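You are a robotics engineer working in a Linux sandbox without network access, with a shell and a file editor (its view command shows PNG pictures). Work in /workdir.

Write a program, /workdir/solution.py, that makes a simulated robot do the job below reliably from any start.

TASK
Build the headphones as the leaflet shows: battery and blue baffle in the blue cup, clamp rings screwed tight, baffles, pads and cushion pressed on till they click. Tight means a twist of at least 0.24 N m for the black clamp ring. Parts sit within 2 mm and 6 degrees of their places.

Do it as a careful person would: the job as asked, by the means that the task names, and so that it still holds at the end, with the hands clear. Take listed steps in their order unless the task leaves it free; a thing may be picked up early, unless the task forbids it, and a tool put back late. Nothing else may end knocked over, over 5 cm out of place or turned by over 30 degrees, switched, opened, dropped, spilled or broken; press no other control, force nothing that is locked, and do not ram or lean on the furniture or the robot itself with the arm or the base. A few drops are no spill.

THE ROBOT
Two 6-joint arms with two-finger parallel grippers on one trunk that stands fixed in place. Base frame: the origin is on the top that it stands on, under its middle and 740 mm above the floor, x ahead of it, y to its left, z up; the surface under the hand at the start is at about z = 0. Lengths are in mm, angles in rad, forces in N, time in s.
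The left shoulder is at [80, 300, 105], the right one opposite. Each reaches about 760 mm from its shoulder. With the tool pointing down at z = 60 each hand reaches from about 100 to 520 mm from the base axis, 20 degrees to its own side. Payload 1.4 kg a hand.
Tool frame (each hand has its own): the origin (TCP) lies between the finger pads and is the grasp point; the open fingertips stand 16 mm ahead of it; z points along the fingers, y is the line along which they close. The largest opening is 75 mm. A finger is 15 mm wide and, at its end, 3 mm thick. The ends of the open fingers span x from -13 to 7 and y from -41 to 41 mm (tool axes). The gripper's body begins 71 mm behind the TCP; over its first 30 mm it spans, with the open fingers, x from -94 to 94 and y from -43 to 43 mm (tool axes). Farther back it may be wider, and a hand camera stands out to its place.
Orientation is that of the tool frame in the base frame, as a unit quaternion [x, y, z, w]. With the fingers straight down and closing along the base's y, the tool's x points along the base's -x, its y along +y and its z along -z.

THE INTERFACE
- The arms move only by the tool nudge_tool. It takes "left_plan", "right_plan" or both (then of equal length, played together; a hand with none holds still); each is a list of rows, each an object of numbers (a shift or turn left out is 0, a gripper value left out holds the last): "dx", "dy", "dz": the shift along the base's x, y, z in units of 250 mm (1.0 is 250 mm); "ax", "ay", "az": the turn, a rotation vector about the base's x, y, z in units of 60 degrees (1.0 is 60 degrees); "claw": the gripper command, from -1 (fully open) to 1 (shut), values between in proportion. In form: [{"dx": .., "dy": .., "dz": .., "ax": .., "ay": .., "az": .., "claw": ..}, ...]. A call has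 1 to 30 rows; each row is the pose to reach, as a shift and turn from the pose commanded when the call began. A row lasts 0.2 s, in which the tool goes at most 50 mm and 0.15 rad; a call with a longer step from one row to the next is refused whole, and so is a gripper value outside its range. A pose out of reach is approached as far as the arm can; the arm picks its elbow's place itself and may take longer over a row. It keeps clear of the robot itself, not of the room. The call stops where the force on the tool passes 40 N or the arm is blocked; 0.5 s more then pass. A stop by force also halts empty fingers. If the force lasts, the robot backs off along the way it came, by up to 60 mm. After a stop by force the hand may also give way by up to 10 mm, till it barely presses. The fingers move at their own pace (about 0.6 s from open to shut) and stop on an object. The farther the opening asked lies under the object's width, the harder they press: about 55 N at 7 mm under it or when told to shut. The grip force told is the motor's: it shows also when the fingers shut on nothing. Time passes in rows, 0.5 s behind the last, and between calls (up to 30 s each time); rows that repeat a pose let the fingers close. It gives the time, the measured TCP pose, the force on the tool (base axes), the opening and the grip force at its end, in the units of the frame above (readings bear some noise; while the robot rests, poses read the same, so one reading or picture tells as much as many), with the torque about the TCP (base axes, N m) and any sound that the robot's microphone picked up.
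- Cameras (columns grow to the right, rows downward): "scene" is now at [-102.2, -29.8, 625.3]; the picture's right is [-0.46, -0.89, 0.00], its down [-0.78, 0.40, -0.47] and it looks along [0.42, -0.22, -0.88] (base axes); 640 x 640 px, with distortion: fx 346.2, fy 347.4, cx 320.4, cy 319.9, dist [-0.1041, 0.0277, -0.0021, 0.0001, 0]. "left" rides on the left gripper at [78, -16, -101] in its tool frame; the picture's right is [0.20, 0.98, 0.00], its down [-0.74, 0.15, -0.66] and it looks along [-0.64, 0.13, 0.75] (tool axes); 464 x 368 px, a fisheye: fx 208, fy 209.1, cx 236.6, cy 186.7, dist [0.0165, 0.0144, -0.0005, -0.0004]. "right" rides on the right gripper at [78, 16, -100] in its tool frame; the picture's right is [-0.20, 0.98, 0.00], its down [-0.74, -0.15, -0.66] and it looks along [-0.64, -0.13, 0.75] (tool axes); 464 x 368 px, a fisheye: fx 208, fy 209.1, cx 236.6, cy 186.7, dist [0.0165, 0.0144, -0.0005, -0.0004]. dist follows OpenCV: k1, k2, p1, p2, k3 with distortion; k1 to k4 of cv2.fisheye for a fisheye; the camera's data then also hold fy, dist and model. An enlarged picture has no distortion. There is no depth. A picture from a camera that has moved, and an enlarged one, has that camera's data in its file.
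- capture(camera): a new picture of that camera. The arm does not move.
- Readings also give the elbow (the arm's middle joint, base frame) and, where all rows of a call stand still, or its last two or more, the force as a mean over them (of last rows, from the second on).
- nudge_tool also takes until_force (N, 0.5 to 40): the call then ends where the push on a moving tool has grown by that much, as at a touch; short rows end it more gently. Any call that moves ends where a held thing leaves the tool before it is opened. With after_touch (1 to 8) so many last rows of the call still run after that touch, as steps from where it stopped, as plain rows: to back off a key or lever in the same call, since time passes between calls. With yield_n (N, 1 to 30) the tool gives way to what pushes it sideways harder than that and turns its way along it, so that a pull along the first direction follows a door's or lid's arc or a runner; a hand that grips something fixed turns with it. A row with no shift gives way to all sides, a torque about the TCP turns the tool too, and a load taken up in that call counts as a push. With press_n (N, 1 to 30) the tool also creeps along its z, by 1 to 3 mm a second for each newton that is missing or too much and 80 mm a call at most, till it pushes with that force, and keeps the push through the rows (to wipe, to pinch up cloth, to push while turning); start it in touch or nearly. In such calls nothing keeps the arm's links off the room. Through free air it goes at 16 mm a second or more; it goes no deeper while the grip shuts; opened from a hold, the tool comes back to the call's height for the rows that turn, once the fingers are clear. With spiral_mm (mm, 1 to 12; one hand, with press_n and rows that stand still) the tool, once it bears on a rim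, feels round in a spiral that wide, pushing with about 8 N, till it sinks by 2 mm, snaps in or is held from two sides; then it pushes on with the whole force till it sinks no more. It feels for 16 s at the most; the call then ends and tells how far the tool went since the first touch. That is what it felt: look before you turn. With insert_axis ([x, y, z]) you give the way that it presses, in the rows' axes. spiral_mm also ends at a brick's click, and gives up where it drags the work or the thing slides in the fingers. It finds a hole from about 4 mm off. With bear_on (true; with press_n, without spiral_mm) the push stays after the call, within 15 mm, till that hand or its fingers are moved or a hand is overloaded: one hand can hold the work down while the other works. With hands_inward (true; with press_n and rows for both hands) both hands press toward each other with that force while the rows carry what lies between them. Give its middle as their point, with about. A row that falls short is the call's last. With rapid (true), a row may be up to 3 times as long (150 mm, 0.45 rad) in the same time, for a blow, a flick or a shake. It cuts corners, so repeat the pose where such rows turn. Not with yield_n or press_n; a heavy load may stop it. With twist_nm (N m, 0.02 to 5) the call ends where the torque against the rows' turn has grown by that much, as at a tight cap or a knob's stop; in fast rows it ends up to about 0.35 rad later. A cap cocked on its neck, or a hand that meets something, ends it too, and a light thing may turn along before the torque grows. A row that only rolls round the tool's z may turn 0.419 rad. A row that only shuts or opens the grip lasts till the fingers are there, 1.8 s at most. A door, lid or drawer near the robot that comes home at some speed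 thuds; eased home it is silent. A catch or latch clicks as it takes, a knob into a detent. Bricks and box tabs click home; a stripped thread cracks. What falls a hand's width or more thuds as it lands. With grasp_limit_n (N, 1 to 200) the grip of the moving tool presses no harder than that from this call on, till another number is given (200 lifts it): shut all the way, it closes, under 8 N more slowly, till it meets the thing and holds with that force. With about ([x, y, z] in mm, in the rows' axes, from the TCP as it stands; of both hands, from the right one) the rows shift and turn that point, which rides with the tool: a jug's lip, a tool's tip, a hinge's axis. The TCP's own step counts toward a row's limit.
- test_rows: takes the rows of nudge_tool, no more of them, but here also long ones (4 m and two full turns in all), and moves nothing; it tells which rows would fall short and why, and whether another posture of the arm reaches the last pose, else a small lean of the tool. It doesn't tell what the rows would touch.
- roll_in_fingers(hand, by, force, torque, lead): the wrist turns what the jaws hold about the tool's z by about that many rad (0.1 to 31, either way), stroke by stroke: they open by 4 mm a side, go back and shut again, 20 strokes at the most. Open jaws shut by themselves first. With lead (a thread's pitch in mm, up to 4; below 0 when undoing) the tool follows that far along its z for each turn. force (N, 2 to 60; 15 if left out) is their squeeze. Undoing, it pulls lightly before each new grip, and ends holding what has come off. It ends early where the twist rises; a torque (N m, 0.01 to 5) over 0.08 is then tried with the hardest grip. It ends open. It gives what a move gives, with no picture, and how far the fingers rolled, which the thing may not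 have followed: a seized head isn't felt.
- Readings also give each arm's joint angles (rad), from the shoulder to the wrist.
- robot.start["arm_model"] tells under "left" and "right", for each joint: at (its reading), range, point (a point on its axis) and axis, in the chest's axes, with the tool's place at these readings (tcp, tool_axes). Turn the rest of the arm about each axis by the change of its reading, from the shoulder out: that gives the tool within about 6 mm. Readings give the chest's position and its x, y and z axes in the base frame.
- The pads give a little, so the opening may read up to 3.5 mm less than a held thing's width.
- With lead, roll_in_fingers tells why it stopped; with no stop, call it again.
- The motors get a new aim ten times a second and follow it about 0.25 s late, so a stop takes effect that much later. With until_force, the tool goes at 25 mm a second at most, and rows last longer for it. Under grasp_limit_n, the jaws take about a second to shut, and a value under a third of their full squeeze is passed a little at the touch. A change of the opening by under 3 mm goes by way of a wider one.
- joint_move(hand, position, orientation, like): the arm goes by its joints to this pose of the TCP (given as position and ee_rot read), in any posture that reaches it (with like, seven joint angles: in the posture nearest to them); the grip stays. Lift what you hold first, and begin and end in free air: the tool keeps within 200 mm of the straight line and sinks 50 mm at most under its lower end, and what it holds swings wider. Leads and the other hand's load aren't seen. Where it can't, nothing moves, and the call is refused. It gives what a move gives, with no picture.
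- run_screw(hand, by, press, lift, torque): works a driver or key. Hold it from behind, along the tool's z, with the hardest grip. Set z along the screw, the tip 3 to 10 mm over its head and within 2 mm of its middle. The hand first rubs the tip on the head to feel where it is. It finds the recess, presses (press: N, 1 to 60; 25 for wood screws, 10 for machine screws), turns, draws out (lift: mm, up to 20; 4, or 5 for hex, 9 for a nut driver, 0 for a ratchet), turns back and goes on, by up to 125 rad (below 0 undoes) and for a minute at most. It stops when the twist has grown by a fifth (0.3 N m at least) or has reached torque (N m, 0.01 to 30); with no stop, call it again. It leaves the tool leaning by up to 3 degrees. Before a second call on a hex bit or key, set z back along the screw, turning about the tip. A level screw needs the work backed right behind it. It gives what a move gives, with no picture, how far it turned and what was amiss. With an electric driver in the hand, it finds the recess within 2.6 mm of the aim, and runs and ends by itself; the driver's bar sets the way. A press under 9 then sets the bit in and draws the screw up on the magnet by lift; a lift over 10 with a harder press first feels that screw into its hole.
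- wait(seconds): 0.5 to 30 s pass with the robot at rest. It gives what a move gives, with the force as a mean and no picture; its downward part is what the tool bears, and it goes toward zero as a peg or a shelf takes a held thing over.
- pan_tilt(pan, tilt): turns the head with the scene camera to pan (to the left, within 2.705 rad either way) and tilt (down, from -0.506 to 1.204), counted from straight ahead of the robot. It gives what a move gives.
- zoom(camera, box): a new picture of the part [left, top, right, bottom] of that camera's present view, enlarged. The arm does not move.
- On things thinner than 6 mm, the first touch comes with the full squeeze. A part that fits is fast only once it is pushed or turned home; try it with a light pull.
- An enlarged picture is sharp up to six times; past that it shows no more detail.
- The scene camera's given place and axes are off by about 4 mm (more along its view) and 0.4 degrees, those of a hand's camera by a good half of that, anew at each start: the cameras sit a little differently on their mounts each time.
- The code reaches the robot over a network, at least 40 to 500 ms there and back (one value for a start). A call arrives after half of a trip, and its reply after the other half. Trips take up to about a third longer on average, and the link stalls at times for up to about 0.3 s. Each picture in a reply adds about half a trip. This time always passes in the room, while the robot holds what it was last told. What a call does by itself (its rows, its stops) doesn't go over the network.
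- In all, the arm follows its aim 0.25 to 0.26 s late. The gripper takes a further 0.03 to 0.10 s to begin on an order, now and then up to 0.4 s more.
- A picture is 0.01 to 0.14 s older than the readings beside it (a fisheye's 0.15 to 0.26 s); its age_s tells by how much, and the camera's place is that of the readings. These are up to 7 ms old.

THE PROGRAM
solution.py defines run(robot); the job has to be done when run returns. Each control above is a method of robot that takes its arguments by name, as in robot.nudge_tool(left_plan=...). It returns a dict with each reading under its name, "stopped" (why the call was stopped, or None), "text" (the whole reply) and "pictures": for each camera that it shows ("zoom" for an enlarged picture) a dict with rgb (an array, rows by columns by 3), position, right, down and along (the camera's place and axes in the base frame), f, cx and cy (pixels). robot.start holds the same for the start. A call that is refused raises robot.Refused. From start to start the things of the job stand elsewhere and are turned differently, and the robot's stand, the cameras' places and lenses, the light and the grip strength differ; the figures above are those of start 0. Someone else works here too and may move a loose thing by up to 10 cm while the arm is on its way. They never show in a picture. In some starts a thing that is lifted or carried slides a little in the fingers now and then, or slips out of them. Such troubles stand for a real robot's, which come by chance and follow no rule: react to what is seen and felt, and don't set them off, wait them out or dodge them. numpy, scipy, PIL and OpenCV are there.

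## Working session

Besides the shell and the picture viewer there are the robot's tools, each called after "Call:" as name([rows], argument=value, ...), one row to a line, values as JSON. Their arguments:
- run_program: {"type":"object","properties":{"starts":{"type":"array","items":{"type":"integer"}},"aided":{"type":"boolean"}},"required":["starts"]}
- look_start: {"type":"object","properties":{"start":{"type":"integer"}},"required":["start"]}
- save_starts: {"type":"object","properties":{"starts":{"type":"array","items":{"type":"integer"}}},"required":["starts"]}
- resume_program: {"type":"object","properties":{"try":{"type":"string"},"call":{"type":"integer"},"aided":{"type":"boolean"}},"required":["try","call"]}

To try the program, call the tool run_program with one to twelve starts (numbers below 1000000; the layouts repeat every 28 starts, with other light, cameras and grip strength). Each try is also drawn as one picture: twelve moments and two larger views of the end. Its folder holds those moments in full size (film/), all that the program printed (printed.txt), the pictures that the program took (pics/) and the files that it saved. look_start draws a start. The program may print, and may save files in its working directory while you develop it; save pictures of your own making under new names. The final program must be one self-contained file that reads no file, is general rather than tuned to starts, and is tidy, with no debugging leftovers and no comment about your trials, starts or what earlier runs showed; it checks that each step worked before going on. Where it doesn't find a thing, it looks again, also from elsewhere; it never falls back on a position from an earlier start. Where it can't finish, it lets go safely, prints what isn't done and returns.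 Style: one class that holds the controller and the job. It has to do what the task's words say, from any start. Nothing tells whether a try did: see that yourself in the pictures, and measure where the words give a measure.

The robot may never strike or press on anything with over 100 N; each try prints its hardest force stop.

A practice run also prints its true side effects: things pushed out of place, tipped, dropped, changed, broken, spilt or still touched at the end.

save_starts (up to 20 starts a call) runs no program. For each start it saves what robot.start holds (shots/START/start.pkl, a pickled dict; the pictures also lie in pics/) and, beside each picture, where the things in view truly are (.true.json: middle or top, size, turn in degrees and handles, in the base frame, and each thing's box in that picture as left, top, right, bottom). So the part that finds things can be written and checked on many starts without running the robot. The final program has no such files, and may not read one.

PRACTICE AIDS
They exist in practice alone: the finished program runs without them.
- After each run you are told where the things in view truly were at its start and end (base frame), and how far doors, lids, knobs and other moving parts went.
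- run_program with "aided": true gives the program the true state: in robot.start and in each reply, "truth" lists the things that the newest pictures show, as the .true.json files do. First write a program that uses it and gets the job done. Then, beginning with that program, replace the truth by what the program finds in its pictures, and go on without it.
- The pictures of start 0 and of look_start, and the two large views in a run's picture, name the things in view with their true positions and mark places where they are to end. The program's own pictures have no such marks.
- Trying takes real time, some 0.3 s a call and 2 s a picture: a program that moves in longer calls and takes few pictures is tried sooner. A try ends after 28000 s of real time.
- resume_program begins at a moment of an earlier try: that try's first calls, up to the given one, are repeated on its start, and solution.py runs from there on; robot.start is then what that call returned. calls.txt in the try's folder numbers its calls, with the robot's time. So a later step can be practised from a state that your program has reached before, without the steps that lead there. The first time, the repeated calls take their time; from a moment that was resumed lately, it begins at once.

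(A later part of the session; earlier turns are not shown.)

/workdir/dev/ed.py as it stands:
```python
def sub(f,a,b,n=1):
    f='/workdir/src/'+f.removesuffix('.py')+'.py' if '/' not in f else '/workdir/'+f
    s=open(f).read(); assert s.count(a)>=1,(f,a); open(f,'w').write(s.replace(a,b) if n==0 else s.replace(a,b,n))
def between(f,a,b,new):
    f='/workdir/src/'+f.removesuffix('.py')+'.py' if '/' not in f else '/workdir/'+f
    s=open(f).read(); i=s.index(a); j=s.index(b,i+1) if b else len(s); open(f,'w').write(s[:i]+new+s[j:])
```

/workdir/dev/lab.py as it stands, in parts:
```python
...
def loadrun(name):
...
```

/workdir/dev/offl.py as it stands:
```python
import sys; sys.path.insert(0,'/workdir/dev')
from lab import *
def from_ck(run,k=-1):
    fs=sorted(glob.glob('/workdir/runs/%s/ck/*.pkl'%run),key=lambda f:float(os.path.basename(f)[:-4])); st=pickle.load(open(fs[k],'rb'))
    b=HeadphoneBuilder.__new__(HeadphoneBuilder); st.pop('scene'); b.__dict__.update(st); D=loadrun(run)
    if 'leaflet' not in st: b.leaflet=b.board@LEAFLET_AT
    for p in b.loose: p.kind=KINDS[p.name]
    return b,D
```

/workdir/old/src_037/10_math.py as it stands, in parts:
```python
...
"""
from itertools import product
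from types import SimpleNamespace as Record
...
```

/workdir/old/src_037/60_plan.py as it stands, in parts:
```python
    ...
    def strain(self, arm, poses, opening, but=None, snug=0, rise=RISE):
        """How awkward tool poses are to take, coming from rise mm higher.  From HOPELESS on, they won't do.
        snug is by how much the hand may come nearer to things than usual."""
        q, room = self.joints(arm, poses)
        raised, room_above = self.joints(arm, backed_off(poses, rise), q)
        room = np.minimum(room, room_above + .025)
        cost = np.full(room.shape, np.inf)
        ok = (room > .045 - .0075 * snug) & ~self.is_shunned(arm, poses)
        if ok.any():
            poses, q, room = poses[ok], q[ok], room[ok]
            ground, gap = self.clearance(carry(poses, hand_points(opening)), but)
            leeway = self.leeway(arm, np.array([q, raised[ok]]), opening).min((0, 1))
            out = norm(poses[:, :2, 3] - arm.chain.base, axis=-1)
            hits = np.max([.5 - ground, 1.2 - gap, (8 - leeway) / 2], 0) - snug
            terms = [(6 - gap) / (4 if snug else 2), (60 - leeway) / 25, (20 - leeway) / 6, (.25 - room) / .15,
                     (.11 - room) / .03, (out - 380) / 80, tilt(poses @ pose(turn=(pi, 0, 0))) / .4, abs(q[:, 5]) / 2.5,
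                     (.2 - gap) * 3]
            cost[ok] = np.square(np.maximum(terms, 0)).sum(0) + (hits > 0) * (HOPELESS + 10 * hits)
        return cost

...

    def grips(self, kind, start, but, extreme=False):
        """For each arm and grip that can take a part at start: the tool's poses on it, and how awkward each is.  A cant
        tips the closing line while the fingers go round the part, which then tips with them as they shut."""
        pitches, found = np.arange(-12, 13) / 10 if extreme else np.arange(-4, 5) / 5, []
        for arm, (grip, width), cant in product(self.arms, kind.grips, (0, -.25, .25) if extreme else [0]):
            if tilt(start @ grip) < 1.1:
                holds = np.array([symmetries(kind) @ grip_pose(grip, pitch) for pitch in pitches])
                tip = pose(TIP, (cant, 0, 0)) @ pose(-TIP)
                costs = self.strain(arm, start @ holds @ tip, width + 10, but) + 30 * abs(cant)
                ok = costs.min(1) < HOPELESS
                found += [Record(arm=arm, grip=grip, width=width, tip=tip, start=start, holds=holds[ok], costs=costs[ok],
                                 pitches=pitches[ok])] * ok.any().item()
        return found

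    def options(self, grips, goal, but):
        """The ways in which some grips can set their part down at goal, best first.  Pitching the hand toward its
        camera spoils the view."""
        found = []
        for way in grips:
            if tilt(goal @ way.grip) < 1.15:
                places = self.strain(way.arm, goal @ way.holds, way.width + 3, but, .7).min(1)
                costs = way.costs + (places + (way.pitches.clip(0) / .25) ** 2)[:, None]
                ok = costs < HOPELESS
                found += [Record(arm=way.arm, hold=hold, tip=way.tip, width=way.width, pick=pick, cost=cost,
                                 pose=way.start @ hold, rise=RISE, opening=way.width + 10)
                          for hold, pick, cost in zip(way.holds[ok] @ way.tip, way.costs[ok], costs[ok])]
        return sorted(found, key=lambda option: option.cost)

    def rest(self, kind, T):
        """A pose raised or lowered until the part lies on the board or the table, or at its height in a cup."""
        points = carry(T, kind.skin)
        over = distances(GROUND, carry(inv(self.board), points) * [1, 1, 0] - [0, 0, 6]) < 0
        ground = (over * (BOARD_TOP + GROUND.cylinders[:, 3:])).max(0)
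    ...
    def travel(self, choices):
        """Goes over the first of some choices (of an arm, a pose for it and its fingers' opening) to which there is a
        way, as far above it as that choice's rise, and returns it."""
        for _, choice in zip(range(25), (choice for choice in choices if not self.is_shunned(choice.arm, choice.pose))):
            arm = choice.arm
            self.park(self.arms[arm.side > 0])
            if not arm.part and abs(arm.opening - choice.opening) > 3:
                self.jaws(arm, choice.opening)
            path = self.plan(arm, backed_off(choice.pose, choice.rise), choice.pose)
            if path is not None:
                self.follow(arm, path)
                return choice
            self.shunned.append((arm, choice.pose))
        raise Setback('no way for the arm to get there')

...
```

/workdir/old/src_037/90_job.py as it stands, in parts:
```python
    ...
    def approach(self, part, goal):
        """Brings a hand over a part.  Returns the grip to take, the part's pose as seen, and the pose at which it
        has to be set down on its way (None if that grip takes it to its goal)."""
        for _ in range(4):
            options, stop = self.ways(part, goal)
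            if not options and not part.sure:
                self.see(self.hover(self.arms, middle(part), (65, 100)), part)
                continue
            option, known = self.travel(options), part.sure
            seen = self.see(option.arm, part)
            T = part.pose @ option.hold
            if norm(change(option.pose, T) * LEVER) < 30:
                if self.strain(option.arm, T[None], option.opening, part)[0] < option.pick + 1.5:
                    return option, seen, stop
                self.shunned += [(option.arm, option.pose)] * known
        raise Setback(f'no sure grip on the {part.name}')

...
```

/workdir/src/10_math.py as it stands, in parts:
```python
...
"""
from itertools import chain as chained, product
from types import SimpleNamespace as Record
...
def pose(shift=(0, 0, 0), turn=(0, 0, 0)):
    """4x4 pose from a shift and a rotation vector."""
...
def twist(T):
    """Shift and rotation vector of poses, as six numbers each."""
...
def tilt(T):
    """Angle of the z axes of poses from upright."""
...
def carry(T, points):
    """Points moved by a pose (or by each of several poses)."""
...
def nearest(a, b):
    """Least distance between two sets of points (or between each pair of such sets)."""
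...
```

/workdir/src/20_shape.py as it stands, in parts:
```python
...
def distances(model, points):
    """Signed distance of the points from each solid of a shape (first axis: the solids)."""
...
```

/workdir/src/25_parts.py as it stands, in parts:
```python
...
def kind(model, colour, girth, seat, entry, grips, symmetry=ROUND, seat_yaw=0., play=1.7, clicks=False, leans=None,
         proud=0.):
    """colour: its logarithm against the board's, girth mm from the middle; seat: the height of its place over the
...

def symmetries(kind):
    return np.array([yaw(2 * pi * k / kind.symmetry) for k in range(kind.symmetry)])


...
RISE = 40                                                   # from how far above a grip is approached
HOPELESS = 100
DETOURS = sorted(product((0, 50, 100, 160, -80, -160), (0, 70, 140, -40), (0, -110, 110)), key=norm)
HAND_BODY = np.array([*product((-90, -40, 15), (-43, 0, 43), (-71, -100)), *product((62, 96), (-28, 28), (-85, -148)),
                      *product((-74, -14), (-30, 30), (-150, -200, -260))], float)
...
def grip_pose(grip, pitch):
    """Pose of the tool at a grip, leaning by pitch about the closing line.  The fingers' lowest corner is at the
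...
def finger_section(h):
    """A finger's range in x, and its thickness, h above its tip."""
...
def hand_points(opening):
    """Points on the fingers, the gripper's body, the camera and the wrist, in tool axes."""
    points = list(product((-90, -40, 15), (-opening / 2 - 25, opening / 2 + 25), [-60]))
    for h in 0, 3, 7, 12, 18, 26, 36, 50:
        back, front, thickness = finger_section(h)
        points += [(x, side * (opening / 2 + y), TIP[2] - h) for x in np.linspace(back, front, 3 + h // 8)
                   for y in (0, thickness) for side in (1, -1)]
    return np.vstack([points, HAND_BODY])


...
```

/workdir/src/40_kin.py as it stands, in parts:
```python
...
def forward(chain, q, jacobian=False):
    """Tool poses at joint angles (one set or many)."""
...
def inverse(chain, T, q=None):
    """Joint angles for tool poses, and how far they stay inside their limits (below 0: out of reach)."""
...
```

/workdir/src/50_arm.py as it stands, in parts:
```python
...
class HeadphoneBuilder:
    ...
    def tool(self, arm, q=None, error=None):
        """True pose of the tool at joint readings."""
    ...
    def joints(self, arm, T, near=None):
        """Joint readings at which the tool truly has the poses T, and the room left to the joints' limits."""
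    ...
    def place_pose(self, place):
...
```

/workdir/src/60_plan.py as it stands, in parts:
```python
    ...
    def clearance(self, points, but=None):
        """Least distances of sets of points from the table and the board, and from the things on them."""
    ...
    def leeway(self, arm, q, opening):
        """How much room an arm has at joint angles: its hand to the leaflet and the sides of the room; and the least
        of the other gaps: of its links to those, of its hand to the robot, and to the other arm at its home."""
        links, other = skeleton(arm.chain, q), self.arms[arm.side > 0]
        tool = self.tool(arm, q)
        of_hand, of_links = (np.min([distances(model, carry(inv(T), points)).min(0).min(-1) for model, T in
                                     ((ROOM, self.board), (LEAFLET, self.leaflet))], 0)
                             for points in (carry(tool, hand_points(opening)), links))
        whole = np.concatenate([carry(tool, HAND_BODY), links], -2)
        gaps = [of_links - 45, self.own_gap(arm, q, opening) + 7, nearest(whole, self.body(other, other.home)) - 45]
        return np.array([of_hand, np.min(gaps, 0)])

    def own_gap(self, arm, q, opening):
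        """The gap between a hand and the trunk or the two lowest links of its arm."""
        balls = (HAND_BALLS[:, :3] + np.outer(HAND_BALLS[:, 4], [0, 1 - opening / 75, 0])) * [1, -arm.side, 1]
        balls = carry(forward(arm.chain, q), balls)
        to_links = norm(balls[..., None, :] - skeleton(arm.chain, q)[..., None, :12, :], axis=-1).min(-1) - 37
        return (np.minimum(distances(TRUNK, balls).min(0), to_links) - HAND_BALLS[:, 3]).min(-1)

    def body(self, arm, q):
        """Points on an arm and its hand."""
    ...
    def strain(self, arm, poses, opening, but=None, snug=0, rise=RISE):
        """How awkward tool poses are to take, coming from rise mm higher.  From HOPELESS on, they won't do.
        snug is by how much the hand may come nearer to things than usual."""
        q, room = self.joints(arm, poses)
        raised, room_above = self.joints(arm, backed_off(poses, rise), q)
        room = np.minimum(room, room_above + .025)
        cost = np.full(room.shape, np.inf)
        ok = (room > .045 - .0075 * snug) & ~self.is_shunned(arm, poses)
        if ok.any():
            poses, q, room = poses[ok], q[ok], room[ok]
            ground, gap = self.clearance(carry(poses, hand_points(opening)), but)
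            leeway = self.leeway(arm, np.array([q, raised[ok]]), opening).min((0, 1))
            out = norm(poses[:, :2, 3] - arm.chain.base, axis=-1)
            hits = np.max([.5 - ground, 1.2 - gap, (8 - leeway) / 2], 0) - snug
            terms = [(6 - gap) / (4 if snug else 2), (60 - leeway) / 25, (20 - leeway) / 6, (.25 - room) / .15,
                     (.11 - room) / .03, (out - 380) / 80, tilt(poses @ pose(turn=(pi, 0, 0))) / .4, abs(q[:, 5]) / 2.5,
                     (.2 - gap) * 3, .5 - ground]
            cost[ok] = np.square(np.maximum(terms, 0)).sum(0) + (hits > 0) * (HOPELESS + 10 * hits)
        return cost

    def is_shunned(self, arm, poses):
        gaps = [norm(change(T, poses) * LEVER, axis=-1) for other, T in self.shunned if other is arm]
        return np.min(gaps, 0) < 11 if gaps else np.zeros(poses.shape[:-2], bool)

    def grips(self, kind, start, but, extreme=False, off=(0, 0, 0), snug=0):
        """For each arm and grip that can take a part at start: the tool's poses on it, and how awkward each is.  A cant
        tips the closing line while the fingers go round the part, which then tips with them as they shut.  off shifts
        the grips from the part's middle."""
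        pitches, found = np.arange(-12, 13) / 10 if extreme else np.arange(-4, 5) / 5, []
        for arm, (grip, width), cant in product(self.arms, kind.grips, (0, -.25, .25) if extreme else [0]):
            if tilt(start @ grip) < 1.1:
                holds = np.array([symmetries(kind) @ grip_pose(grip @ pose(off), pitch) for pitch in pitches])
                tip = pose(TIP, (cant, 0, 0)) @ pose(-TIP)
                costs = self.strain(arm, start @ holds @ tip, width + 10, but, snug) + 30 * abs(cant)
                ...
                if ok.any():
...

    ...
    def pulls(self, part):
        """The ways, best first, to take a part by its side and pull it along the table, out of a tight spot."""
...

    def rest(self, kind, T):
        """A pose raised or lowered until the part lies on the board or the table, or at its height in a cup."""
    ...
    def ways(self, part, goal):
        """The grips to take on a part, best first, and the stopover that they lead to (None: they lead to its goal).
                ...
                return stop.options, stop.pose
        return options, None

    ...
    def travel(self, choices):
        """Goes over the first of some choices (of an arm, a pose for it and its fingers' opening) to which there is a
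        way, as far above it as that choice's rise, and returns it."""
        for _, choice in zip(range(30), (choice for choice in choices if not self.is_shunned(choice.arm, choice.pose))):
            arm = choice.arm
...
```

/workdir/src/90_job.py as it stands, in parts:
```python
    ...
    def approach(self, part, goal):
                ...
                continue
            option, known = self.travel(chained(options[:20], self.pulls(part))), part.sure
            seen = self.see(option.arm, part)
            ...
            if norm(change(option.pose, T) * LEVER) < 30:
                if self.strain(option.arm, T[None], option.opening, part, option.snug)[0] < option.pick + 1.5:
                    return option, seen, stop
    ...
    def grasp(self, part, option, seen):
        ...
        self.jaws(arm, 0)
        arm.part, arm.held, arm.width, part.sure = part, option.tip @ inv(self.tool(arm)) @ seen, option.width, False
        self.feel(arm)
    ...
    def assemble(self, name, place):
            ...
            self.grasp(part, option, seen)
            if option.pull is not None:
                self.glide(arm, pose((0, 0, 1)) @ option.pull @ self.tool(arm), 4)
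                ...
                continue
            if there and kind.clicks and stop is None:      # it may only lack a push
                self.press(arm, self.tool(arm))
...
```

```bash
cd /workdir; cat > /tmp/t.py <<E
from offl import *
b,_=from_ck('037_start136'); D=loadrun('039_start136'); arm=b.arms[0]
for c in 13,15,17,30,32,34:
    l=D.log[c-1]; q=l['q'][0]; qt=q+b.error[:6]; qa=inverse(arm.chain,D.log[c]['aim'][0],q)[0]
    T=b.tool(arm,q); 
    P=np.array([(x,s*(27+y),16-h) for h in np.arange(0,60,1.) for x in finger_section(h)[:2] for y in (0,finger_section(h)[2]) for s in(1,-1)]); W=carry(T,P)+[10-7,-7,-3]
    d=distances(GROUND,carry(inv(b.board),W))[0]
    print(c,'own nominal %.1f true %.1f'%(b.own_gap(arm,q,54),b.own_gap(arm,qt,54)),'board',d.min(),P[d.argmin()],'cam',carry(T,np.array([78,-16,-101.])))
    Tq,J=forward(arm.chain,qt,True); tau=-(qa-q)*STIFFNESS; tau=np.sign(tau)*np.maximum(abs(tau)-SLACK*STIFFNESS,0)
    for name,p in ('fingerback',P[d.argmin()]),('cam',np.array([90,-16,-101.])),('tipL',np.array([0,27,16.])),('tipR',np.array([0,-27,16.])):
        r=Tq[:3,:3]@p; Jp=J[:3]+np.cross(J[3:].T,r).T
        print('    ',name,np.linalg.solve(Jp[:,3:].T,tau[3:]),tau[3:])
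E
PYTHONPATH=$PYTHONPATH:dev python3 /tmp/t.py; ls runs/039_start136/film
```

```text
13 own nominal 8.8 true -9.5 board 13.0427685 [-19.08  32.88   0.  ] cam [107.67 350.58 158.02]
     fingerback [-3.19  3.86 -7.62] [42.33 -0.   -0.  ]
     cam [-0.6   0.27 -0.03] [42.33 -0.   -0.  ]
     tipL [-1.56  1.48 -2.81] [42.33 -0.   -0.  ]
     tipR [-1.24  0.37 -1.69] [42.33 -0.   -0.  ]
15 own nominal 8.9 true -8.9 board 4.7538543 [-22.6  34.5  -4. ] cam [108.79 351.78 149.7 ]
     fingerback [ -96.22  126.57 -246.79] [ 133.68   36.6  -125.54]
     cam [-3.01  2.43 -0.62] [ 133.68   36.6  -125.54]
     tipL [-29.21  30.02 -56.86] [ 133.68   36.6  -125.54]
     tipR [ 94.6  -30.92 147.77] [ 133.68   36.6  -125.54]
17 own nominal 8.9 true -9.0 board 5.2050257 [-21.72  34.    -3.  ] cam [108.36 351.8  149.72]
     fingerback [ -67.58   91.29 -178.13] [ 110.4    68.54 -106.36]
     cam [-0.3   0.98  0.47] [ 110.4    68.54 -106.36]
     tipL [-22.61  24.21 -45.56] [ 110.4    68.54 -106.36]
     tipR [ 68.87 -22.95 111.04] [ 110.4    68.54 -106.36]
30 own nominal 7.3 true -10.1 board 13.41382 [-22.6  34.5  -4. ] cam [116.54 343.96 162.1 ]
     fingerback [-15.23  17.6  -29.76] [141.94  -0.    -0.  ]
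     cam [-1.99  0.9   0.12] [141.94  -0.    -0.  ]
     tipL [-5.74  5.13 -8.2 ] [141.94  -0.    -0.  ]
     tipR [-4.71  1.51 -5.23] [141.94  -0.    -0.  ]
32 own nominal 8.0 true -10.2 board 5.0913033 [-24.36  35.5   -6.  ] cam [117.86 345.15 154.07]
     fingerback [-197.92  244.29 -402.56] [ 246.02   62.14 -207.8 ]
     cam [-5.45  4.33 -0.46] [ 246.02   62.14 -207.8 ]
     tipL [-54.93  53.5  -85.08] [ 246.02   62.14 -207.8 ]
     tipR [139.15 -49.79 177.17] [ 246.02   62.14 -207.8 ]
34 own nominal 8.0 true -10.3 board 5.385971 [-24.36  35.5   -6.  ] cam [117.76 345.22 154.27]
     fingerback [-186.64  232.99 -381.5 ] [ 248.11   91.56 -197.45]
     cam [-3.07  3.07  0.32] [ 248.11   91.56 -197.45]
     tipL [-51.11  50.4  -79.4 ] [ 248.11   91.56 -197.45]
     tipR [123.78 -44.72 158.41] [ 248.11   91.56 -197.45]
00_335s.png
01_353s.png
02_353s.png
03_371s.png
04_371s.png
05_392s.png
06_392s.png
07_413s.png
08_413s.png
09_435s.png
10_435s.png
11_443s.png
```

View /workdir/runs/039_start136/film.png

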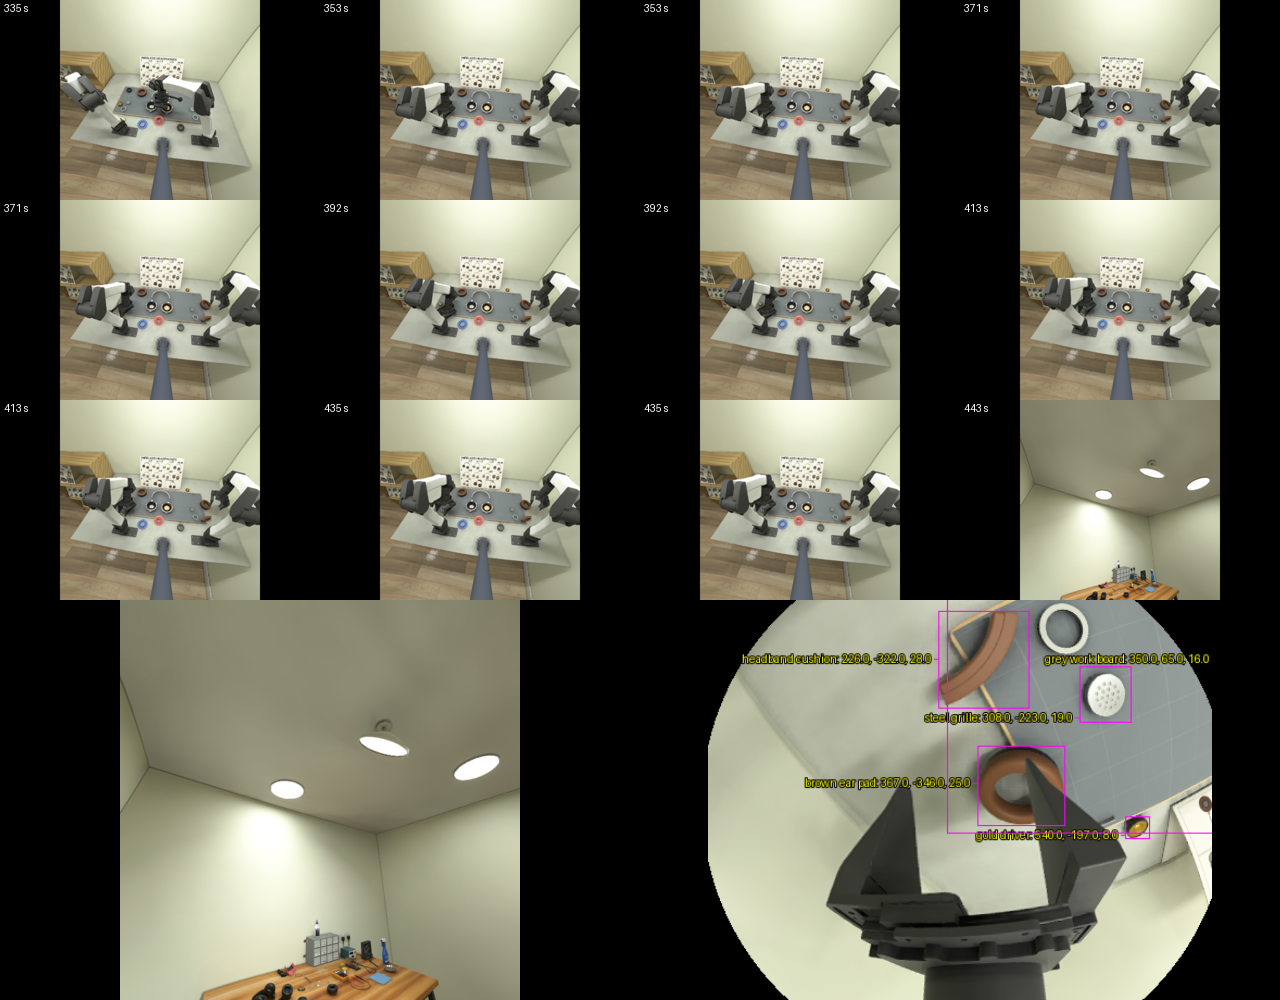

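```bash
cd /workdir; cat > /tmp/e.py <<'E'
from ed import *
f='60_plan'
sub(f,"""        gaps = [of_links - 45, self.own_gap(arm, q, opening) + 7, nearest(whole, self.body(other, other.home)) - 45]
""","""        gaps = [of_links - 45, nearest(whole, self.body(other, other.home)) - 45, self.own_gap(arm, q, opening) + 7,
                self.own_gap(arm, q + self.error[arm.span][:6], opening) + 12]
""")
sub(f,'''"""The gap between a hand and the trunk or the two lowest links of its arm."""''','''"""The gap between a hand and the trunk or the two lowest links of its arm, less what the robot keeps."""''')
E
PYTHONPATH=$PYTHONPATH:dev python3 /tmp/e.py
cat > /tmp/t.py <<E
from offl import *
import time
b,D=from_ck('037_start136')
part=[p for p in b.loose if p.name=='felt'][0]
for d in (131,355),(128,352),(134,358):
  part.pose=pose((*d,0))@yaw(.1*d[0]); t=time.time()
  O=list(b.pulls(part)); print(len(O),time.time()-t); seen=[]
  for o in O:
    if any(np.allclose(o.pose,s) for s in seen): continue
    seen.append(o.pose); q,room=b.joints(o.arm,o.pose)
    print('%.1f %.1f'%(o.cost,o.pick),'yaw %.0f pitch %.2f'%(np.degrees(np.arctan2(-o.pose[0,1],o.pose[1,1])),tilt(o.pose@pose(turn=(pi,0,0)))),'cant %.2f'%twist(o.tip)[3],'own %.1f %.1f'%(b.own_gap(o.arm,q,54),b.own_gap(o.arm,q+b.error[:6],54)),'room %.2f'%room,b.clearance(carry(o.pose[None],hand_points(54)),part),o.pull[:2,3],carry(o.pose,TIP)-part.pose[:3,3])
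    if len(seen)>7: break
arm=b.arms[0]; part.pose=pose((131,355,0))
for short in 0,12,17:
  for pitch in -.7,-.6,-.5,-.4,-.2,0:
    line=''
    for a in range(-90,121,15):
        T=part.pose@yaw(np.radians(a))@grip_pose(pose((short,0,4)),pitch); q,room=b.joints(arm,T)
        line+='%12s'%('-' if room<.04 else '%d/%d/%d'%(b.own_gap(arm,q,54),b.own_gap(arm,q+b.error[:6],54),b.clearance(carry(T[None],hand_points(54)),part)[0][0]))
    print('%2d %4.1f'%(short,pitch),line)
E
PYTHONPATH=$PYTHONPATH:dev python3 /tmp/t.py
```

```text
18 2.602977752685547
13.8 9.3 yaw 61 pitch 0.60 cant 0.00 own 2.8 10.3 room 0.35 (array([0.54]), array([18.99])) [ 0. 35.] [4.68 8.3  7.11]
16.4 11.8 yaw 46 pitch 0.60 cant 0.00 own 2.2 11.7 room 0.34 (array([0.54]), array([0.25])) [ 0. 35.] [6.67 6.8  7.11]
16.9 12.2 yaw 61 pitch 0.50 cant 0.00 own -1.6 6.5 room 0.39 (array([3.85]), array([19.56])) [ 0. 35.] [4.6  8.16 6.64]
17.4 11.0 yaw 16 pitch 0.60 cant 0.00 own 3.2 2.2 room 0.34 (array([0.54]), array([0.42])) [ 0. 35.] [9.17 2.56 7.11]
19.2 14.6 yaw 16 pitch 0.50 cant 0.00 own -2.8 -5.1 room 0.38 (array([3.85]), array([1.96])) [ 0. 35.] [9.02 2.52 6.64]
22.4 15.8 yaw 1 pitch 0.60 cant 0.00 own 4.6 -1.9 room 0.35 (array([3.82]), array([-0.48])) [ 0. 35.] [9.52 0.1  7.11]
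23.4 13.5 yaw -14 pitch 0.60 cant 0.00 own 6.5 -5.1 room 0.36 (array([0.54]), array([0.42])) [-17.5   30.31] [ 9.22 -2.37  7.11]
23.5 18.7 yaw -29 pitch 0.60 cant 0.00 own 8.5 -7.2 room 0.38 (array([0.54]), array([-0.34])) [ 0. 35.] [ 8.3  -4.68  7.11]
8 2.536320209503174
16.5 11.6 yaw 58 pitch 0.60 cant 0.00 own -0.1 9.2 room 0.35 (array([0.54]), array([17.21])) [ 0. 35.] [4.99 8.11 7.11]
18.9 14.0 yaw 43 pitch 0.60 cant 0.00 own -0.6 8.5 room 0.34 (array([0.54]), array([0.42])) [ 0. 35.] [6.92 6.54 7.11]
19.3 12.2 yaw -2 pitch 0.60 cant 0.00 own 1.9 -4.9 room 0.35 (array([3.82]), array([2.75])) [ 0. 35.] [ 9.52 -0.27  7.11]
19.9 13.1 yaw 13 pitch 0.60 cant 0.00 own 0.5 -0.9 room 0.34 (array([0.58]), array([0.42])) [ 0. 35.] [9.27 2.2  7.11]
34 3.045165777206421
11.7 7.4 yaw 63 pitch 0.60 cant 0.00 own 5.8 11.5 room 0.35 (array([0.54]), array([20.])) [ 0. 35.] [4.36 8.47 7.11]
13.6 9.5 yaw 63 pitch 0.50 cant 0.00 own 1.5 7.6 room 0.39 (array([2.66]), array([20.])) [ 0. 35.] [4.29 8.33 6.64]
15.4 9.1 yaw 3 pitch 0.60 cant 0.00 own 7.3 1.3 room 0.34 (array([0.54]), array([0.42])) [ 0. 35.] [9.51 0.46 7.11]
15.8 12.4 yaw -27 pitch 0.40 cant 0.00 own 10.3 -7.3 room 0.44 (array([3.13]), array([5.17])) [ 0. 35.] [ 8.21 -4.23  6.14]
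16.2 10.6 yaw 48 pitch 0.60 cant 0.00 own 5.1 15.0 room 0.34 (array([-0.63]), array([1.14])) [ 0. 35.] [6.4  7.05 7.11]
16.4 11.6 yaw 63 pitch 0.40 cant 0.00 own -1.5 4.6 room 0.43 (array([3.87]), array([20.])) [ 0. 35.] [4.23 8.21 6.14]
16.8 12.5 yaw 48 pitch 0.50 cant 0.00 own -0.8 9.3 room 0.38 (array([0.2]), array([2.17])) [ 0. 35.] [6.3  6.94 6.64]
16.9 12.3 yaw 3 pitch 0.50 cant 0.00 own 2.4 -5.6 room 0.38 (array([3.92]), array([2.12])) [ 0. 35.] [9.36 0.45 6.64]
 0 -0.7    -32/-32/0  -12/-19/-4    0/-11/-4    7/-11/-4     5/-9/-4     4/-6/-4     2/-3/-4      1/1/-4      1/5/-4     0/10/-4      0/6/-4   -9/-10/-4   -24/-22/3   -32/-22/4   -33/-29/4
 0 -0.6    -32/-32/4   -14/-23/3     -5/-9/2     6/-10/0     5/-11/2     1/-11/3     -1/-9/4     -4/-6/3     -5/-1/2      -5/4/0      -3/2/2   -13/-11/3   -27/-18/4   -27/-18/3   -28/-26/4
 0 -0.5    -31/-31/4   -15/-26/4    -8/-15/4      1/-8/4     5/-12/4     0/-15/4    -5/-16/4    -9/-13/4    -11/-7/4     -10/0/4      -7/0/4   -17/-11/4   -22/-15/4   -23/-15/4   -24/-20/4
 0 -0.4    -27/-26/4   -14/-28/4   -11/-20/4     -3/-6/4     4/-12/4    -1/-17/4    -8/-20/4   -14/-19/4   -17/-13/4    -15/-4/4    -11/-1/4   -17/-10/4   -19/-12/4   -19/-12/4   -20/-24/4
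 0 -0.2    -19/-26/4   -10/-25/4   -13/-26/4   -11/-17/4    -3/-11/4    -4/-22/4   -18/-32/4   -31/-35/4   -38/-27/4   -33/-14/4    -20/-3/4    -12/-8/4    -13/-8/4   -13/-18/3   -22/-27/4
 0  0.0    -23/-30/4   -13/-19/4   -11/-27/4   -15/-25/4   -11/-14/4    -3/-20/4   -19/-37/4   -40/-52/4   -58/-40/4   -41/-20/4    -20/-6/4     -9/-7/4   -11/-16/4   -20/-26/3   -29/-31/4
12 -0.7    -32/-29/0   -7/-13/-4    7/-10/-4     9/-7/-4    10/-3/-4     10/0/-4     10/5/-4    10/10/-4     9/14/-4     9/18/-4     8/15/-4      1/-4/0   -12/-22/3   -29/-22/4   -32/-22/4
12 -0.6    -32/-33/4   -11/-17/3      1/-8/0     10/-8/0      8/-7/0      6/-5/0      4/-1/3       3/2/0       2/6/0      2/11/0      2/10/0     -2/-7/3   -16/-18/4   -27/-18/3   -27/-20/4
12 -0.5    -32/-34/4   -14/-22/4     -2/-6/3      9/-7/2      8/-9/3      3/-9/3      0/-8/4     -2/-5/3      -4/0/3      -3/5/2      -1/7/3     -7/-8/4   -22/-15/4   -23/-15/4   -23/-17/4
12 -0.4    -27/-32/4   -15/-26/4    -7/-12/4      4/-6/3      7/-9/4     2/-13/4    -3/-14/4    -7/-11/4     -9/-6/4      -8/0/3      -4/4/4    -12/-8/4   -18/-12/4   -19/-12/4   -19/-13/4
12 -0.2    -17/-25/4   -15/-29/4   -12/-21/4     -4/-8/4     6/-11/4    -3/-20/4   -15/-27/4   -25/-28/4   -30/-21/4   -27/-10/4     -18/0/4    -11/-7/4    -12/-8/4    -13/-9/3   -14/-22/4
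12  0.0    -22/-29/4   -10/-26/4   -13/-26/4   -10/-17/4     -2/-6/4    -6/-21/4   -20/-39/4   -39/-50/4   -51/-38/4   -40/-20/4    -22/-3/4     -9/-6/4     -9/-7/4   -12/-18/3   -23/-28/4
17 -0.7    -29/-26/0   -4/-13/-4     9/-9/-4    10/-5/-4     12/0/-4     13/4/-4     13/9/-4    13/13/-4    13/17/-4    12/21/-4    11/18/-4       2/0/0    -7/-17/3   -24/-22/4   -32/-22/4
17 -0.6    -32/-31/4    -9/-13/2      5/-8/0    11/-6/-1    10/-5/-1      8/-2/0       7/1/0       6/5/0     5/10/-1     5/14/-1      5/15/0      2/-4/2   -11/-18/4   -27/-18/3   -27/-18/4
17 -0.5    -32/-34/4   -12/-19/4      0/-5/2     12/-6/0      9/-7/0      5/-7/3      2/-5/3      0/-1/3       0/2/0       0/8/0      0/10/2     -2/-7/4   -17/-15/4   -22/-15/4   -23/-15/4
17 -0.4    -26/-34/4   -14/-23/4     -4/-8/3      7/-5/2      8/-8/2     4/-11/4     0/-11/4     -4/-8/4     -6/-3/2      -5/3/2      -2/7/3     -7/-7/4   -18/-12/4   -19/-12/4   -19/-12/4
17 -0.2    -15/-28/4   -15/-29/4   -10/-18/4     -1/-4/4     7/-11/4    -3/-19/4   -14/-25/4   -22/-25/4   -26/-18/4    -24/-8/4     -16/2/4    -11/-6/4    -12/-8/4    -13/-8/3   -14/-19/4
17  0.0    -21/-27/4   -12/-28/4   -13/-25/4    -8/-13/4      1/-7/4    -6/-22/4   -20/-39/4   -37/-47/4   -48/-36/4   -39/-19/4    -22/-3/4     -8/-6/4     -9/-7/4   -10/-15/3   -21/-26/4
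```

Call:
resume_program(try="037_start136", call=175, aided=true)

```text
start 136: the program ran to its end; ended at 435 s after 43 calls; force stops 0; side effects: none; picture: runs/040_start136/film.png
truly, at the start (base frame, mm): pouch battery middle [228.0, 215.0, 17.0], turned -86.0 degrees; radio module middle [308.0, -106.0, 17.0], turned -53.0 degrees; gold driver middle [278.0, 419.0, 20.0], turned -66.0 degrees; steel grille middle [308.0, 353.0, 19.0], turned -90.0 degrees; felt disc middle [6.0, -148.0, 4.0], turned 17.0 degrees; gold driver middle [540.0, -197.0, 8.0], turned 30.0 degrees; steel grille middle [308.0, -223.0, 19.0], turned -90.0 degrees; blue baffle middle [130.0, 177.0, 6.0], turned 164.0 degrees; black clamp ring middle [454.0, 398.0, 20.0], turned -41.0 degrees; brown ear pad middle [434.0, 255.0, 27.0], turned -90.0 degrees; red baffle middle [176.0, 52.0, 14.0], turned 178.0 degrees; black clamp ring middle [140.0, -121.0, 8.0], turned 69.0 degrees; brown ear pad middle [367.0, -346.0, 25.0], turned 143.0 degrees; headband cushion middle [226.0, -322.0, 28.0], turned -66.0 degrees; headphone frame middle [358.0, 65.0, 28.0], turned -90.0 degrees; grey work board middle [350.0, 65.0, 16.0], turned -90.0 degrees
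truly, at the end (base frame, mm): felt disc middle [100.0, 346.0, 4.0], turned -120.0 degrees; gold driver middle [280.0, 424.0, 20.0], turned -75.0 degrees; steel grille middle [308.0, 353.0, 19.0], turned -90.0 degrees; gold driver middle [540.0, -197.0, 8.0], turned 30.0 degrees; steel grille middle [308.0, -223.0, 19.0], turned -90.0 degrees; black clamp ring middle [454.0, 398.0, 20.0], turned -41.0 degrees; brown ear pad middle [434.0, 255.0, 27.0], turned -90.0 degrees; brown ear pad middle [367.0, -346.0, 25.0], turned 143.0 degrees; headband cushion middle [226.0, -322.0, 28.0], turned -66.0 degrees; grey work board middle [350.0, 65.0, 16.0], turned -90.0 degrees
```

```bash
cd /workdir; grep -v '^ \|^$' runs/040*/log.txt | cut -c1-220| head -40; python3 dev/cu.py 040_start136 0 62 felt | cut -c1-200 | grep -v "test_rows\|joint_move" | head -50
```

```text
[0 336] resumed /workdir/runs/037_start136/ck/336.4.pkl [('felt', 'blue')]
[1 338] STEP assemble felt blue cpu 1
[6 352]  see felt left 0.91 [-8.9 11.4  2.5  1.7 -0.3 -0. ] tilt 0 dz 3.1
[10 362]  see felt left 1.00 [-3.3 -1.3  2.1 -0.  -0.   0. ] tilt 0 dz 2.1
[11 362]   ! test left hand would fall short: row 6 (row 6: the arm would meet the robot's body; short by 11.0 mm and 0.0 rad; no clear posture reaches the last pose from here; i
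[14 371]  see felt left 1.00 [ 2.5  0.7  2.6 -0.   0.   0. ] tilt 0 dz 2.6
[14 371]  option left cost 20.0 pick 13.2 pitch 0.60 at [128. 356.   4.] stop None
[16 373]  see felt left 1.00 [ 0.4 -0.8  1.8  0.   0.   0. ] tilt 0 dz 1.8
[20 379] SETBACK the felt is not in the fingers ['grasp']
[27 389]  see felt left 0.72 [-40.7   0.6   4.4   0.7   2.3   0. ] tilt 2 dz 3.6
[27 389] SETBACK no way for the arm to get there ['approach', 'approach']
[32 402]  see felt left 0.74 [-2.2 -1.   2.7  0.1 -0.4 -0. ] tilt 2 dz 2.8
[32 402] SETBACK no way for the arm to get there ['approach', 'approach']
[33 410]   ! nudge_tool None {'left hand out of reach, approached as far as the arm can': 'row 5 (row 5: joint 4 at its end (1 is at the shoulder); short by 10.0 mm and 0.0 rad)'}
[37 415]  see felt left 0.77 [-0.1  0.5  2.5  0.  -0.  -0. ] tilt 2 dz 2.5
[37 415] SETBACK no way for the arm to get there ['approach', 'approach']
[38 422]   ! nudge_tool None {'left hand out of reach, approached as far as the arm can': 'row 5 (row 5: joint 4 at its end (1 is at the shoulder); short by 10.0 mm and 0.0 rad)'}
[42 427]  see felt left 0.77 [ 0.1 -0.2  2.3 -0.1 -0.   0. ] tilt 2 dz 2.3
[42 427] SETBACK no way for the arm to get there ['approach', 'approach']
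[42 427] t).round(),'stop',None if stop is None else stop[:3,3].round()); return r
RuntimeError: no way for the arm to get there
During handling of the above exception, another exception occurred:
Traceback (most recent call last):
KeyError: 'patience'
[42 427] END cpu 45 [('felt', 'blue')]
1 wait 0    
3 nudge_tool 28   ([279.9, -365.8, 126.5], [2.1, -0.4, 0.4], 74.7) 
5 nudge_tool 17   ([180.5, 341.0, 73.0], [1.2, 0.2, 1.7], 74.8) 
6 zoom see [([141.0, 348.0, 4.0], -94.0, 0), ([287.0, -1.0, 28.0], -44.0, 0)]  found [129. 356.   7.] 0  
7 nudge_tool 1   ([180.4, 341.3, 73.0], [0.4, 0.5, 0.1], 53.6) 
9 nudge_tool 14   ([134.7, 366.9, 53.1], [0.4, -0.8, 0.6], 53.6) 
10 zoom see [([141.0, 348.0, 4.0], -94.0, 0), ([287.0, -1.0, 28.0], -44.0, 0)]  found [126. 355.   6.] 0  
13 nudge_tool 11   ([149.8, 357.0, 53.6], [-1.0, 0.4, -1.0], 53.6) 
14 zoom see [([141.0, 348.0, 4.0], -94.0, 0), ([287.0, -1.0, 28.0], -44.0, 0)]  found [128. 356.   7.] 0  
15 nudge_tool 4   ([150.1, 356.8, 26.6], [-1.3, 1.0, 1.6], 53.6) 
16 zoom see [([141.0, 348.0, 4.0], -94.0, 0), ([287.0, -1.0, 28.0], -44.0, 0)]  found [129. 355.   6.] 0  
17 nudge_tool 4   ([150.2, 356.5, 16.9], [-0.7, 0.4, 1.1], 53.6) 
18 nudge_tool 2   ([153.3, 357.4, 16.7], [-2.0, 0.0, -1.1], 53.6) 
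19 nudge_tool 2   ([151.5, 356.4, 16.6], [3.5, 2.4, -2.0], 53.6) 
20 nudge_tool 1   ([153.6, 355.4, 18.8], [1.8, -0.2, 1.5], 0.2) 
21 nudge_tool 1   ([153.3, 356.5, 18.8], [1.5, 0.4, 2.7], 7.9) 
22 nudge_tool 5   ([149.9, 354.9, 55.3], [0.4, -0.8, -2.5], 7.9) 
24 nudge_tool 1   ([150.1, 354.4, 55.0], [0.3, 0.2, -0.1], 75.1) 
26 nudge_tool 6   ([173.6, 350.9, 72.4], [0.3, 0.6, -1.0], 75.1) 
27 zoom see [([100.0, 346.0, 4.0], -120.0, 0), ([287.0, -1.0, 28.0], -44.0, 0)]  found [ 88. 356.   8.] 2  
28 nudge_tool 5   ([174.4, 351.5, 110.5], [-0.3, -0.5, -2.1], 75.1) 
31 nudge_tool 8   ([138.3, 370.0, 61.1], [-0.4, -1.0, 1.8], 75.1) 
32 zoom see [([100.0, 346.0, 4.0], -120.0, 0), ([287.0, -1.0, 28.0], -44.0, 0)]  found [ 86. 355.   7.] 2  
33 nudge_tool 5   ([136.7, 369.8, 86.7], [0.4, 0.4, -1.5], 75.1) 
36 nudge_tool 3   ([136.6, 370.9, 60.7], [0.4, -0.8, 1.0], 75.1) 
37 zoom see [([100.0, 346.0, 4.0], -120.0, 0), ([287.0, -1.0, 28.0], -44.0, 0)]  found [ 86. 355.   7.] 2  
38 nudge_tool 5   ([134.1, 370.5, 86.8], [0.6, -0.2, -1.6], 75.1) 
41 nudge_tool 3   ([135.6, 371.8, 60.0], [-0.2, -2.5, 2.6], 75.1) 
42 zoom see [([100.0, 346.0, 4.0], -120.0, 0), ([287.0, -1.0, 28.0], -44.0, 0)]  found [ 86. 355.   7.] 2  
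```

```bash
cd /workdir; cat > /tmp/t.py <<E
from offl import *
b,D=from_ck('037_start136')
part=[p for p in b.loose if p.name=='felt'][0]
arm=b.arms[0]; part.pose=pose((130,355,0))
for aside in 10.5,-10.5:
  for pitch in -.7,-.6,-.5,-.4,-.3,-.2,0,.2:
    line=''
    for a in range(-90,121,15):
        T=part.pose@yaw(np.radians(a))@grip_pose(pose((0,0,3)),pitch)@pose((0,aside,0)); q,room=b.joints(arm,T)
        line+='%12s'%('-' if room<.04 else '%d/%d/%d'%(b.own_gap(arm,q,75),b.own_gap(arm,q+b.error[:6],75),min(b.clearance(carry(T[None],hand_points(75)),part))[0]))
    print('%3d %4.1f'%(aside,pitch),line)
E
PYTHONPATH=$PYTHONPATH:dev python3 /tmp/t.py
```

```text
 10 -0.7   -22/-28/-5   -8/-15/-5     1/-3/-5    13/-4/-5    12/-3/-5     9/-3/-5     6/-1/-5      3/0/-5      1/3/-5     -1/0/-5   -12/-9/-5  -22/-18/-5   -29/-23/3   -34/-23/3   -35/-34/3
 10 -0.6   -22/-28/-1  -10/-20/-3    -2/-6/-3     8/-2/-3     12/-5/0      7/-7/2      2/-7/3     -1/-6/0     -5/-4/0      -7/0/0   -12/-10/2   -22/-19/2   -28/-20/3   -31/-22/2   -31/-29/3
 10 -0.5    -22/-26/0  -11/-22/-2   -5/-12/-1       2/0/0     13/-5/2     6/-10/3     0/-13/3    -6/-13/3   -11/-11/3    -13/-6/3   -12/-12/3   -22/-17/3   -28/-20/3   -30/-20/3   -29/-24/3
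 10 -0.4    -22/-22/0  -10/-24/-2   -8/-16/-1     -1/-4/1      7/-4/3     5/-11/3    -2/-16/3   -10/-19/3   -17/-16/3   -19/-11/3   -18/-12/3   -22/-17/3   -28/-20/3   -30/-20/3   -28/-30/3
 10 -0.3    -19/-19/0    -8/-23/0    -9/-20/0    -5/-10/3      2/-4/3     4/-12/3    -7/-20/3   -18/-25/3   -27/-23/3   -30/-16/3   -25/-12/3   -22/-18/3   -27/-20/3   -29/-20/3   -27/-35/3
 10 -0.2    -15/-22/0    -6/-21/0    -9/-22/0    -8/-14/3     -2/-3/3     4/-14/3   -10/-26/3   -25/-34/3   -37/-33/3   -39/-23/3   -30/-12/3   -21/-18/3   -27/-20/3   -28/-25/2   -28/-40/3
 10  0.0    -21/-26/0   -10/-16/0    -7/-23/2   -11/-22/3    -9/-13/3    -2/-10/3   -11/-28/3   -29/-47/3   -51/-49/3   -52/-31/3   -31/-13/3   -21/-18/3   -25/-21/3   -28/-35/2   -39/-45/3
 10  0.2            -   -16/-21/1    -8/-20/2   -11/-26/3   -14/-21/3   -11/-10/3    -8/-20/3   -25/-39/3   -43/-45/3   -42/-29/3   -21/-23/3   -25/-29/3   -32/-36/3   -39/-44/2   -45/-46/3
-10 -0.7    -43/-41/1  -26/-28/-5  -10/-19/-5    0/-18/-5   -1/-15/-5   -1/-10/-5    -1/-5/-5      0/1/-5      0/7/-5     2/14/-5      4/8/-5    -7/-6/-5  -23/-19/-3   -34/-23/2   -34/-25/3
-10 -0.6    -43/-42/3   -29/-35/2   -16/-17/2    -1/-18/0    -2/-18/0    -5/-16/2    -6/-12/3     -7/-5/0      -5/1/0     -3/8/-3      0/6/-3   -10/-7/-3  -26/-19/-1   -29/-19/2   -29/-24/3
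-10 -0.5    -38/-38/3   -31/-40/3   -21/-22/3    -7/-18/3    -3/-20/3    -7/-21/3   -11/-18/3   -12/-12/3    -11/-4/2      -7/4/0     -2/3/-1   -12/-8/-2   -24/-16/0   -24/-16/1   -25/-20/3
-10 -0.4    -28/-33/3   -29/-43/3   -25/-29/3   -13/-17/3    -4/-22/3   -10/-24/3   -15/-23/3   -18/-18/3    -17/-9/3     -12/1/1     -5/1/-1   -13/-8/-2   -20/-13/0   -20/-13/1   -21/-19/3
-10 -0.3    -28/-33/3   -26/-41/3   -28/-35/3   -18/-17/3    -4/-23/3   -13/-29/3   -22/-29/3   -28/-24/3   -28/-14/3    -21/-2/3     -10/0/0    -13/-7/0   -17/-10/0   -17/-11/1   -18/-21/3
-10 -0.2    -32/-38/3   -22/-36/3   -28/-39/3   -22/-23/3    -9/-21/3   -14/-32/3   -28/-38/3   -38/-34/3   -38/-22/3    -27/-7/3    -12/-1/0    -12/-7/0    -14/-9/0   -15/-15/1   -17/-23/3
-10  0.0    -34/-45/3   -27/-32/3   -25/-41/3   -28/-33/3   -18/-15/3   -10/-30/3   -29/-45/3   -50/-49/3   -53/-31/3   -31/-11/3    -13/-5/2    -10/-7/0   -11/-14/0   -14/-22/1   -24/-26/3
-10  0.2            -   -32/-39/3   -24/-33/3   -29/-42/3   -27/-25/3   -13/-19/3   -21/-40/3   -41/-46/3   -44/-29/3   -26/-15/3   -12/-16/2   -15/-18/1   -18/-23/0   -22/-28/1   -27/-26/3
```

```bash
cd /workdir; cp old/src_037/{10_math,90_job}.py /tmp/ 2>/dev/null; cat > /tmp/e.py <<'E'
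from ed import *
f='60_plan'
sub('10_math',"from itertools import chain as chained, product","from itertools import product")
sub('90_job',"self.travel(chained(options[:20], self.pulls(part)))","self.travel(options)")
sub('90_job',"option.opening, part, option.snug)[0]","option.opening, part)[0]")
between('90_job',"            if option.pull is not None:","            if there and kind.clicks and stop","")
sub(f,"(.2 - gap) * 3, .5 - ground]","(.2 - gap) * 3]")
sub(f,"opening) + 12]","opening) + 13]")
sub(f,"np.min(gaps, 0) < 11 if","np.min(gaps, 0) < 10 if")
between(f,"    def grips(","    def rest(",'''    def grips(self, kind, start, but, extreme=False):
        """For each arm and grip that can take a part at start: the tool's poses on it, and how awkward each is.  In
        extreme grips the open fingers may be canted or stand to one side; the part then follows them as they shut."""
        pitches, found = np.arange(-12, 13) / 10 if extreme else np.arange(-4, 5) / 5, []
        turns = symmetries(kind, 1 + extreme)
        for arm, (grip, width), (cant, aside) in product(self.arms, kind.grips, SKEWS if extreme else SKEWS[:1]):
            if tilt(start @ grip) < 1.1:
                holds = np.array([turns @ grip_pose(grip, pitch) for pitch in pitches])
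                opening = min(width + 10 + 2 * abs(aside), 75)
                skew = pose(TIP + [0, np.sign(aside) * (opening - width - 10) / 2, 0], (cant, 0, 0)) @ pose(-TIP)
                costs = self.strain(arm, start @ holds @ skew, opening, but) + 30 * abs(cant) + abs(aside) / 4
                ok = costs.min(1) < HOPELESS
                if ok.any():
                    found.append(Record(arm=arm, grip=grip, width=width, opening=opening, skew=skew, start=start,
                                        holds=holds[ok], costs=costs[ok], pitches=pitches[ok]))
        return found

    def options(self, grips, goal, but):
        """The ways in which some grips can set their part down at goal, best first.  Pitching the hand toward its
        camera spoils the view."""
        found = []
        for way in grips:
            if tilt(goal @ way.grip) < 1.15:
                places = self.strain(way.arm, goal @ way.holds, way.width + 3, but, .7).min(1)
                costs = way.costs + (places + (way.pitches.clip(0) / .25) ** 2)[:, None]
                ok = costs < HOPELESS
                found += [Record(arm=way.arm, hold=hold, skew=way.skew, width=way.width, opening=way.opening, rise=RISE,
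                                 pose=way.start @ hold, pick=pick, cost=cost)
                          for hold, pick, cost in zip(way.holds[ok] @ way.skew, way.costs[ok], costs[ok])]
        return sorted(found, key=lambda option: option.cost)

''')
sub('90_job',"option.tip @","option.skew @")
sub(f,"return options, None","return options, None")
sub(f,"zip(range(30), (choice","zip(range(25), (choice")
p='25_parts'
sub(p,'''def symmetries(kind):
    return np.array([yaw(2 * pi * k / kind.symmetry) for k in range(kind.symmetry)])''','''def symmetries(kind, fineness=1):
    count = kind.symmetry * (fineness if kind.symmetry == ROUND else 1)
    return np.array([yaw(2 * pi * k / count) for k in range(count)])''')
sub(p,"HOPELESS = 100\n","HOPELESS = 100\nSKEWS = (0, 0), (-.25, 0), (.25, 0), (0, -11), (0, 11)      # cants of the open fingers, and shifts to one side\n")
sub(p,"""[-60]))
    for h in 0, 3, 7, 12, 18, 26, 36, 50:""","""[-60]))
    points += product([-92], (-28, -14, 14, 28), [-71])
    for h in 0, 3, 7, 12, 18, 26, 36, 50, 63:""")
E
PYTHONPATH=$PYTHONPATH:dev python3 /tmp/e.py; grep -n "\.tip\b\|pull" src/*.py dev/lab.py dev/fake.py | cut -c1-150
cat > /tmp/t.py <<E
from offl import *
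import time
b,D=from_ck('037_start136')
part=[p for p in b.loose if p.name=='felt'][0]
for d in (131,355),(128,352),(134,358),(129,356):
  part.pose=pose((*d,0))@yaw(.1*d[0]); t=time.time()
  O,stop=b.ways(part,b.place_pose('blue')@part.kind.seat); print(len(O),time.time()-t,None if stop is None else stop[:3,3]); seen=[]
  for o in O[:6]:
    q,room=b.joints(o.arm,o.pose)
    print('%.1f %.1f'%(o.cost,o.pick),'yaw %.0f pitch %.2f'%(np.degrees(np.arctan2(-o.pose[0,1],o.pose[1,1])),tilt(o.pose@pose(turn=(pi,0,0)))),twist(o.skew)[[1,3]],'own %.1f %.1f'%(b.own_gap(o.arm,q,o.opening),b.own_gap(o.arm,q+b.error[:6],o.opening)),'room %.2f'%room,b.clearance(carry(o.pose[None],hand_points(o.opening)),part))
E
PYTHONPATH=$PYTHONPATH:dev python3 /tmp/t.py
```

```text
src/60_plan.py:173:    def route(self, arm, goal, pull, aside, roll):
src/60_plan.py:175:        arm's base by pull mm and away from the arm's side of the room by aside mm, and the hand's ends swing by roll mm."""
src/60_plan.py:185:            shares = np.linspace(0, 1, int((length + 2 * norm([pull, aside, 2 * roll])) / 28) + 2)
src/60_plan.py:189:            detour = pull * unit(level[:, :2, 3] - arm.chain.base) + [0, aside * arm.side]
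dev/fake.py:70:        if os.environ.get('ONLY') or abs(o.tip[1,2])>.1 or o.cost>14 or abs(p)>.5 and stop is None or part.name=='cushion' and o.cost>1
1 8.439531803131104 [231.23 265.45  12.  ]
14.2 12.6 yaw -29 pitch 0.50 [10.5  0. ] own 14.1 -4.8 room 0.43 (array([2.85]), array([5.78]))
0 8.026146173477173 None
2 6.689983606338501 [231.23 265.45  12.  ]
12.3 10.7 yaw -27 pitch 0.50 [10.5  0. ] own 16.7 -2.4 room 0.43 (array([2.33]), array([6.39]))
12.7 11.7 yaw -27 pitch 0.40 [10.5  0. ] own 12.7 -1.3 room 0.45 (array([3.]), array([12.73]))
0 7.4907920360565186 None
```

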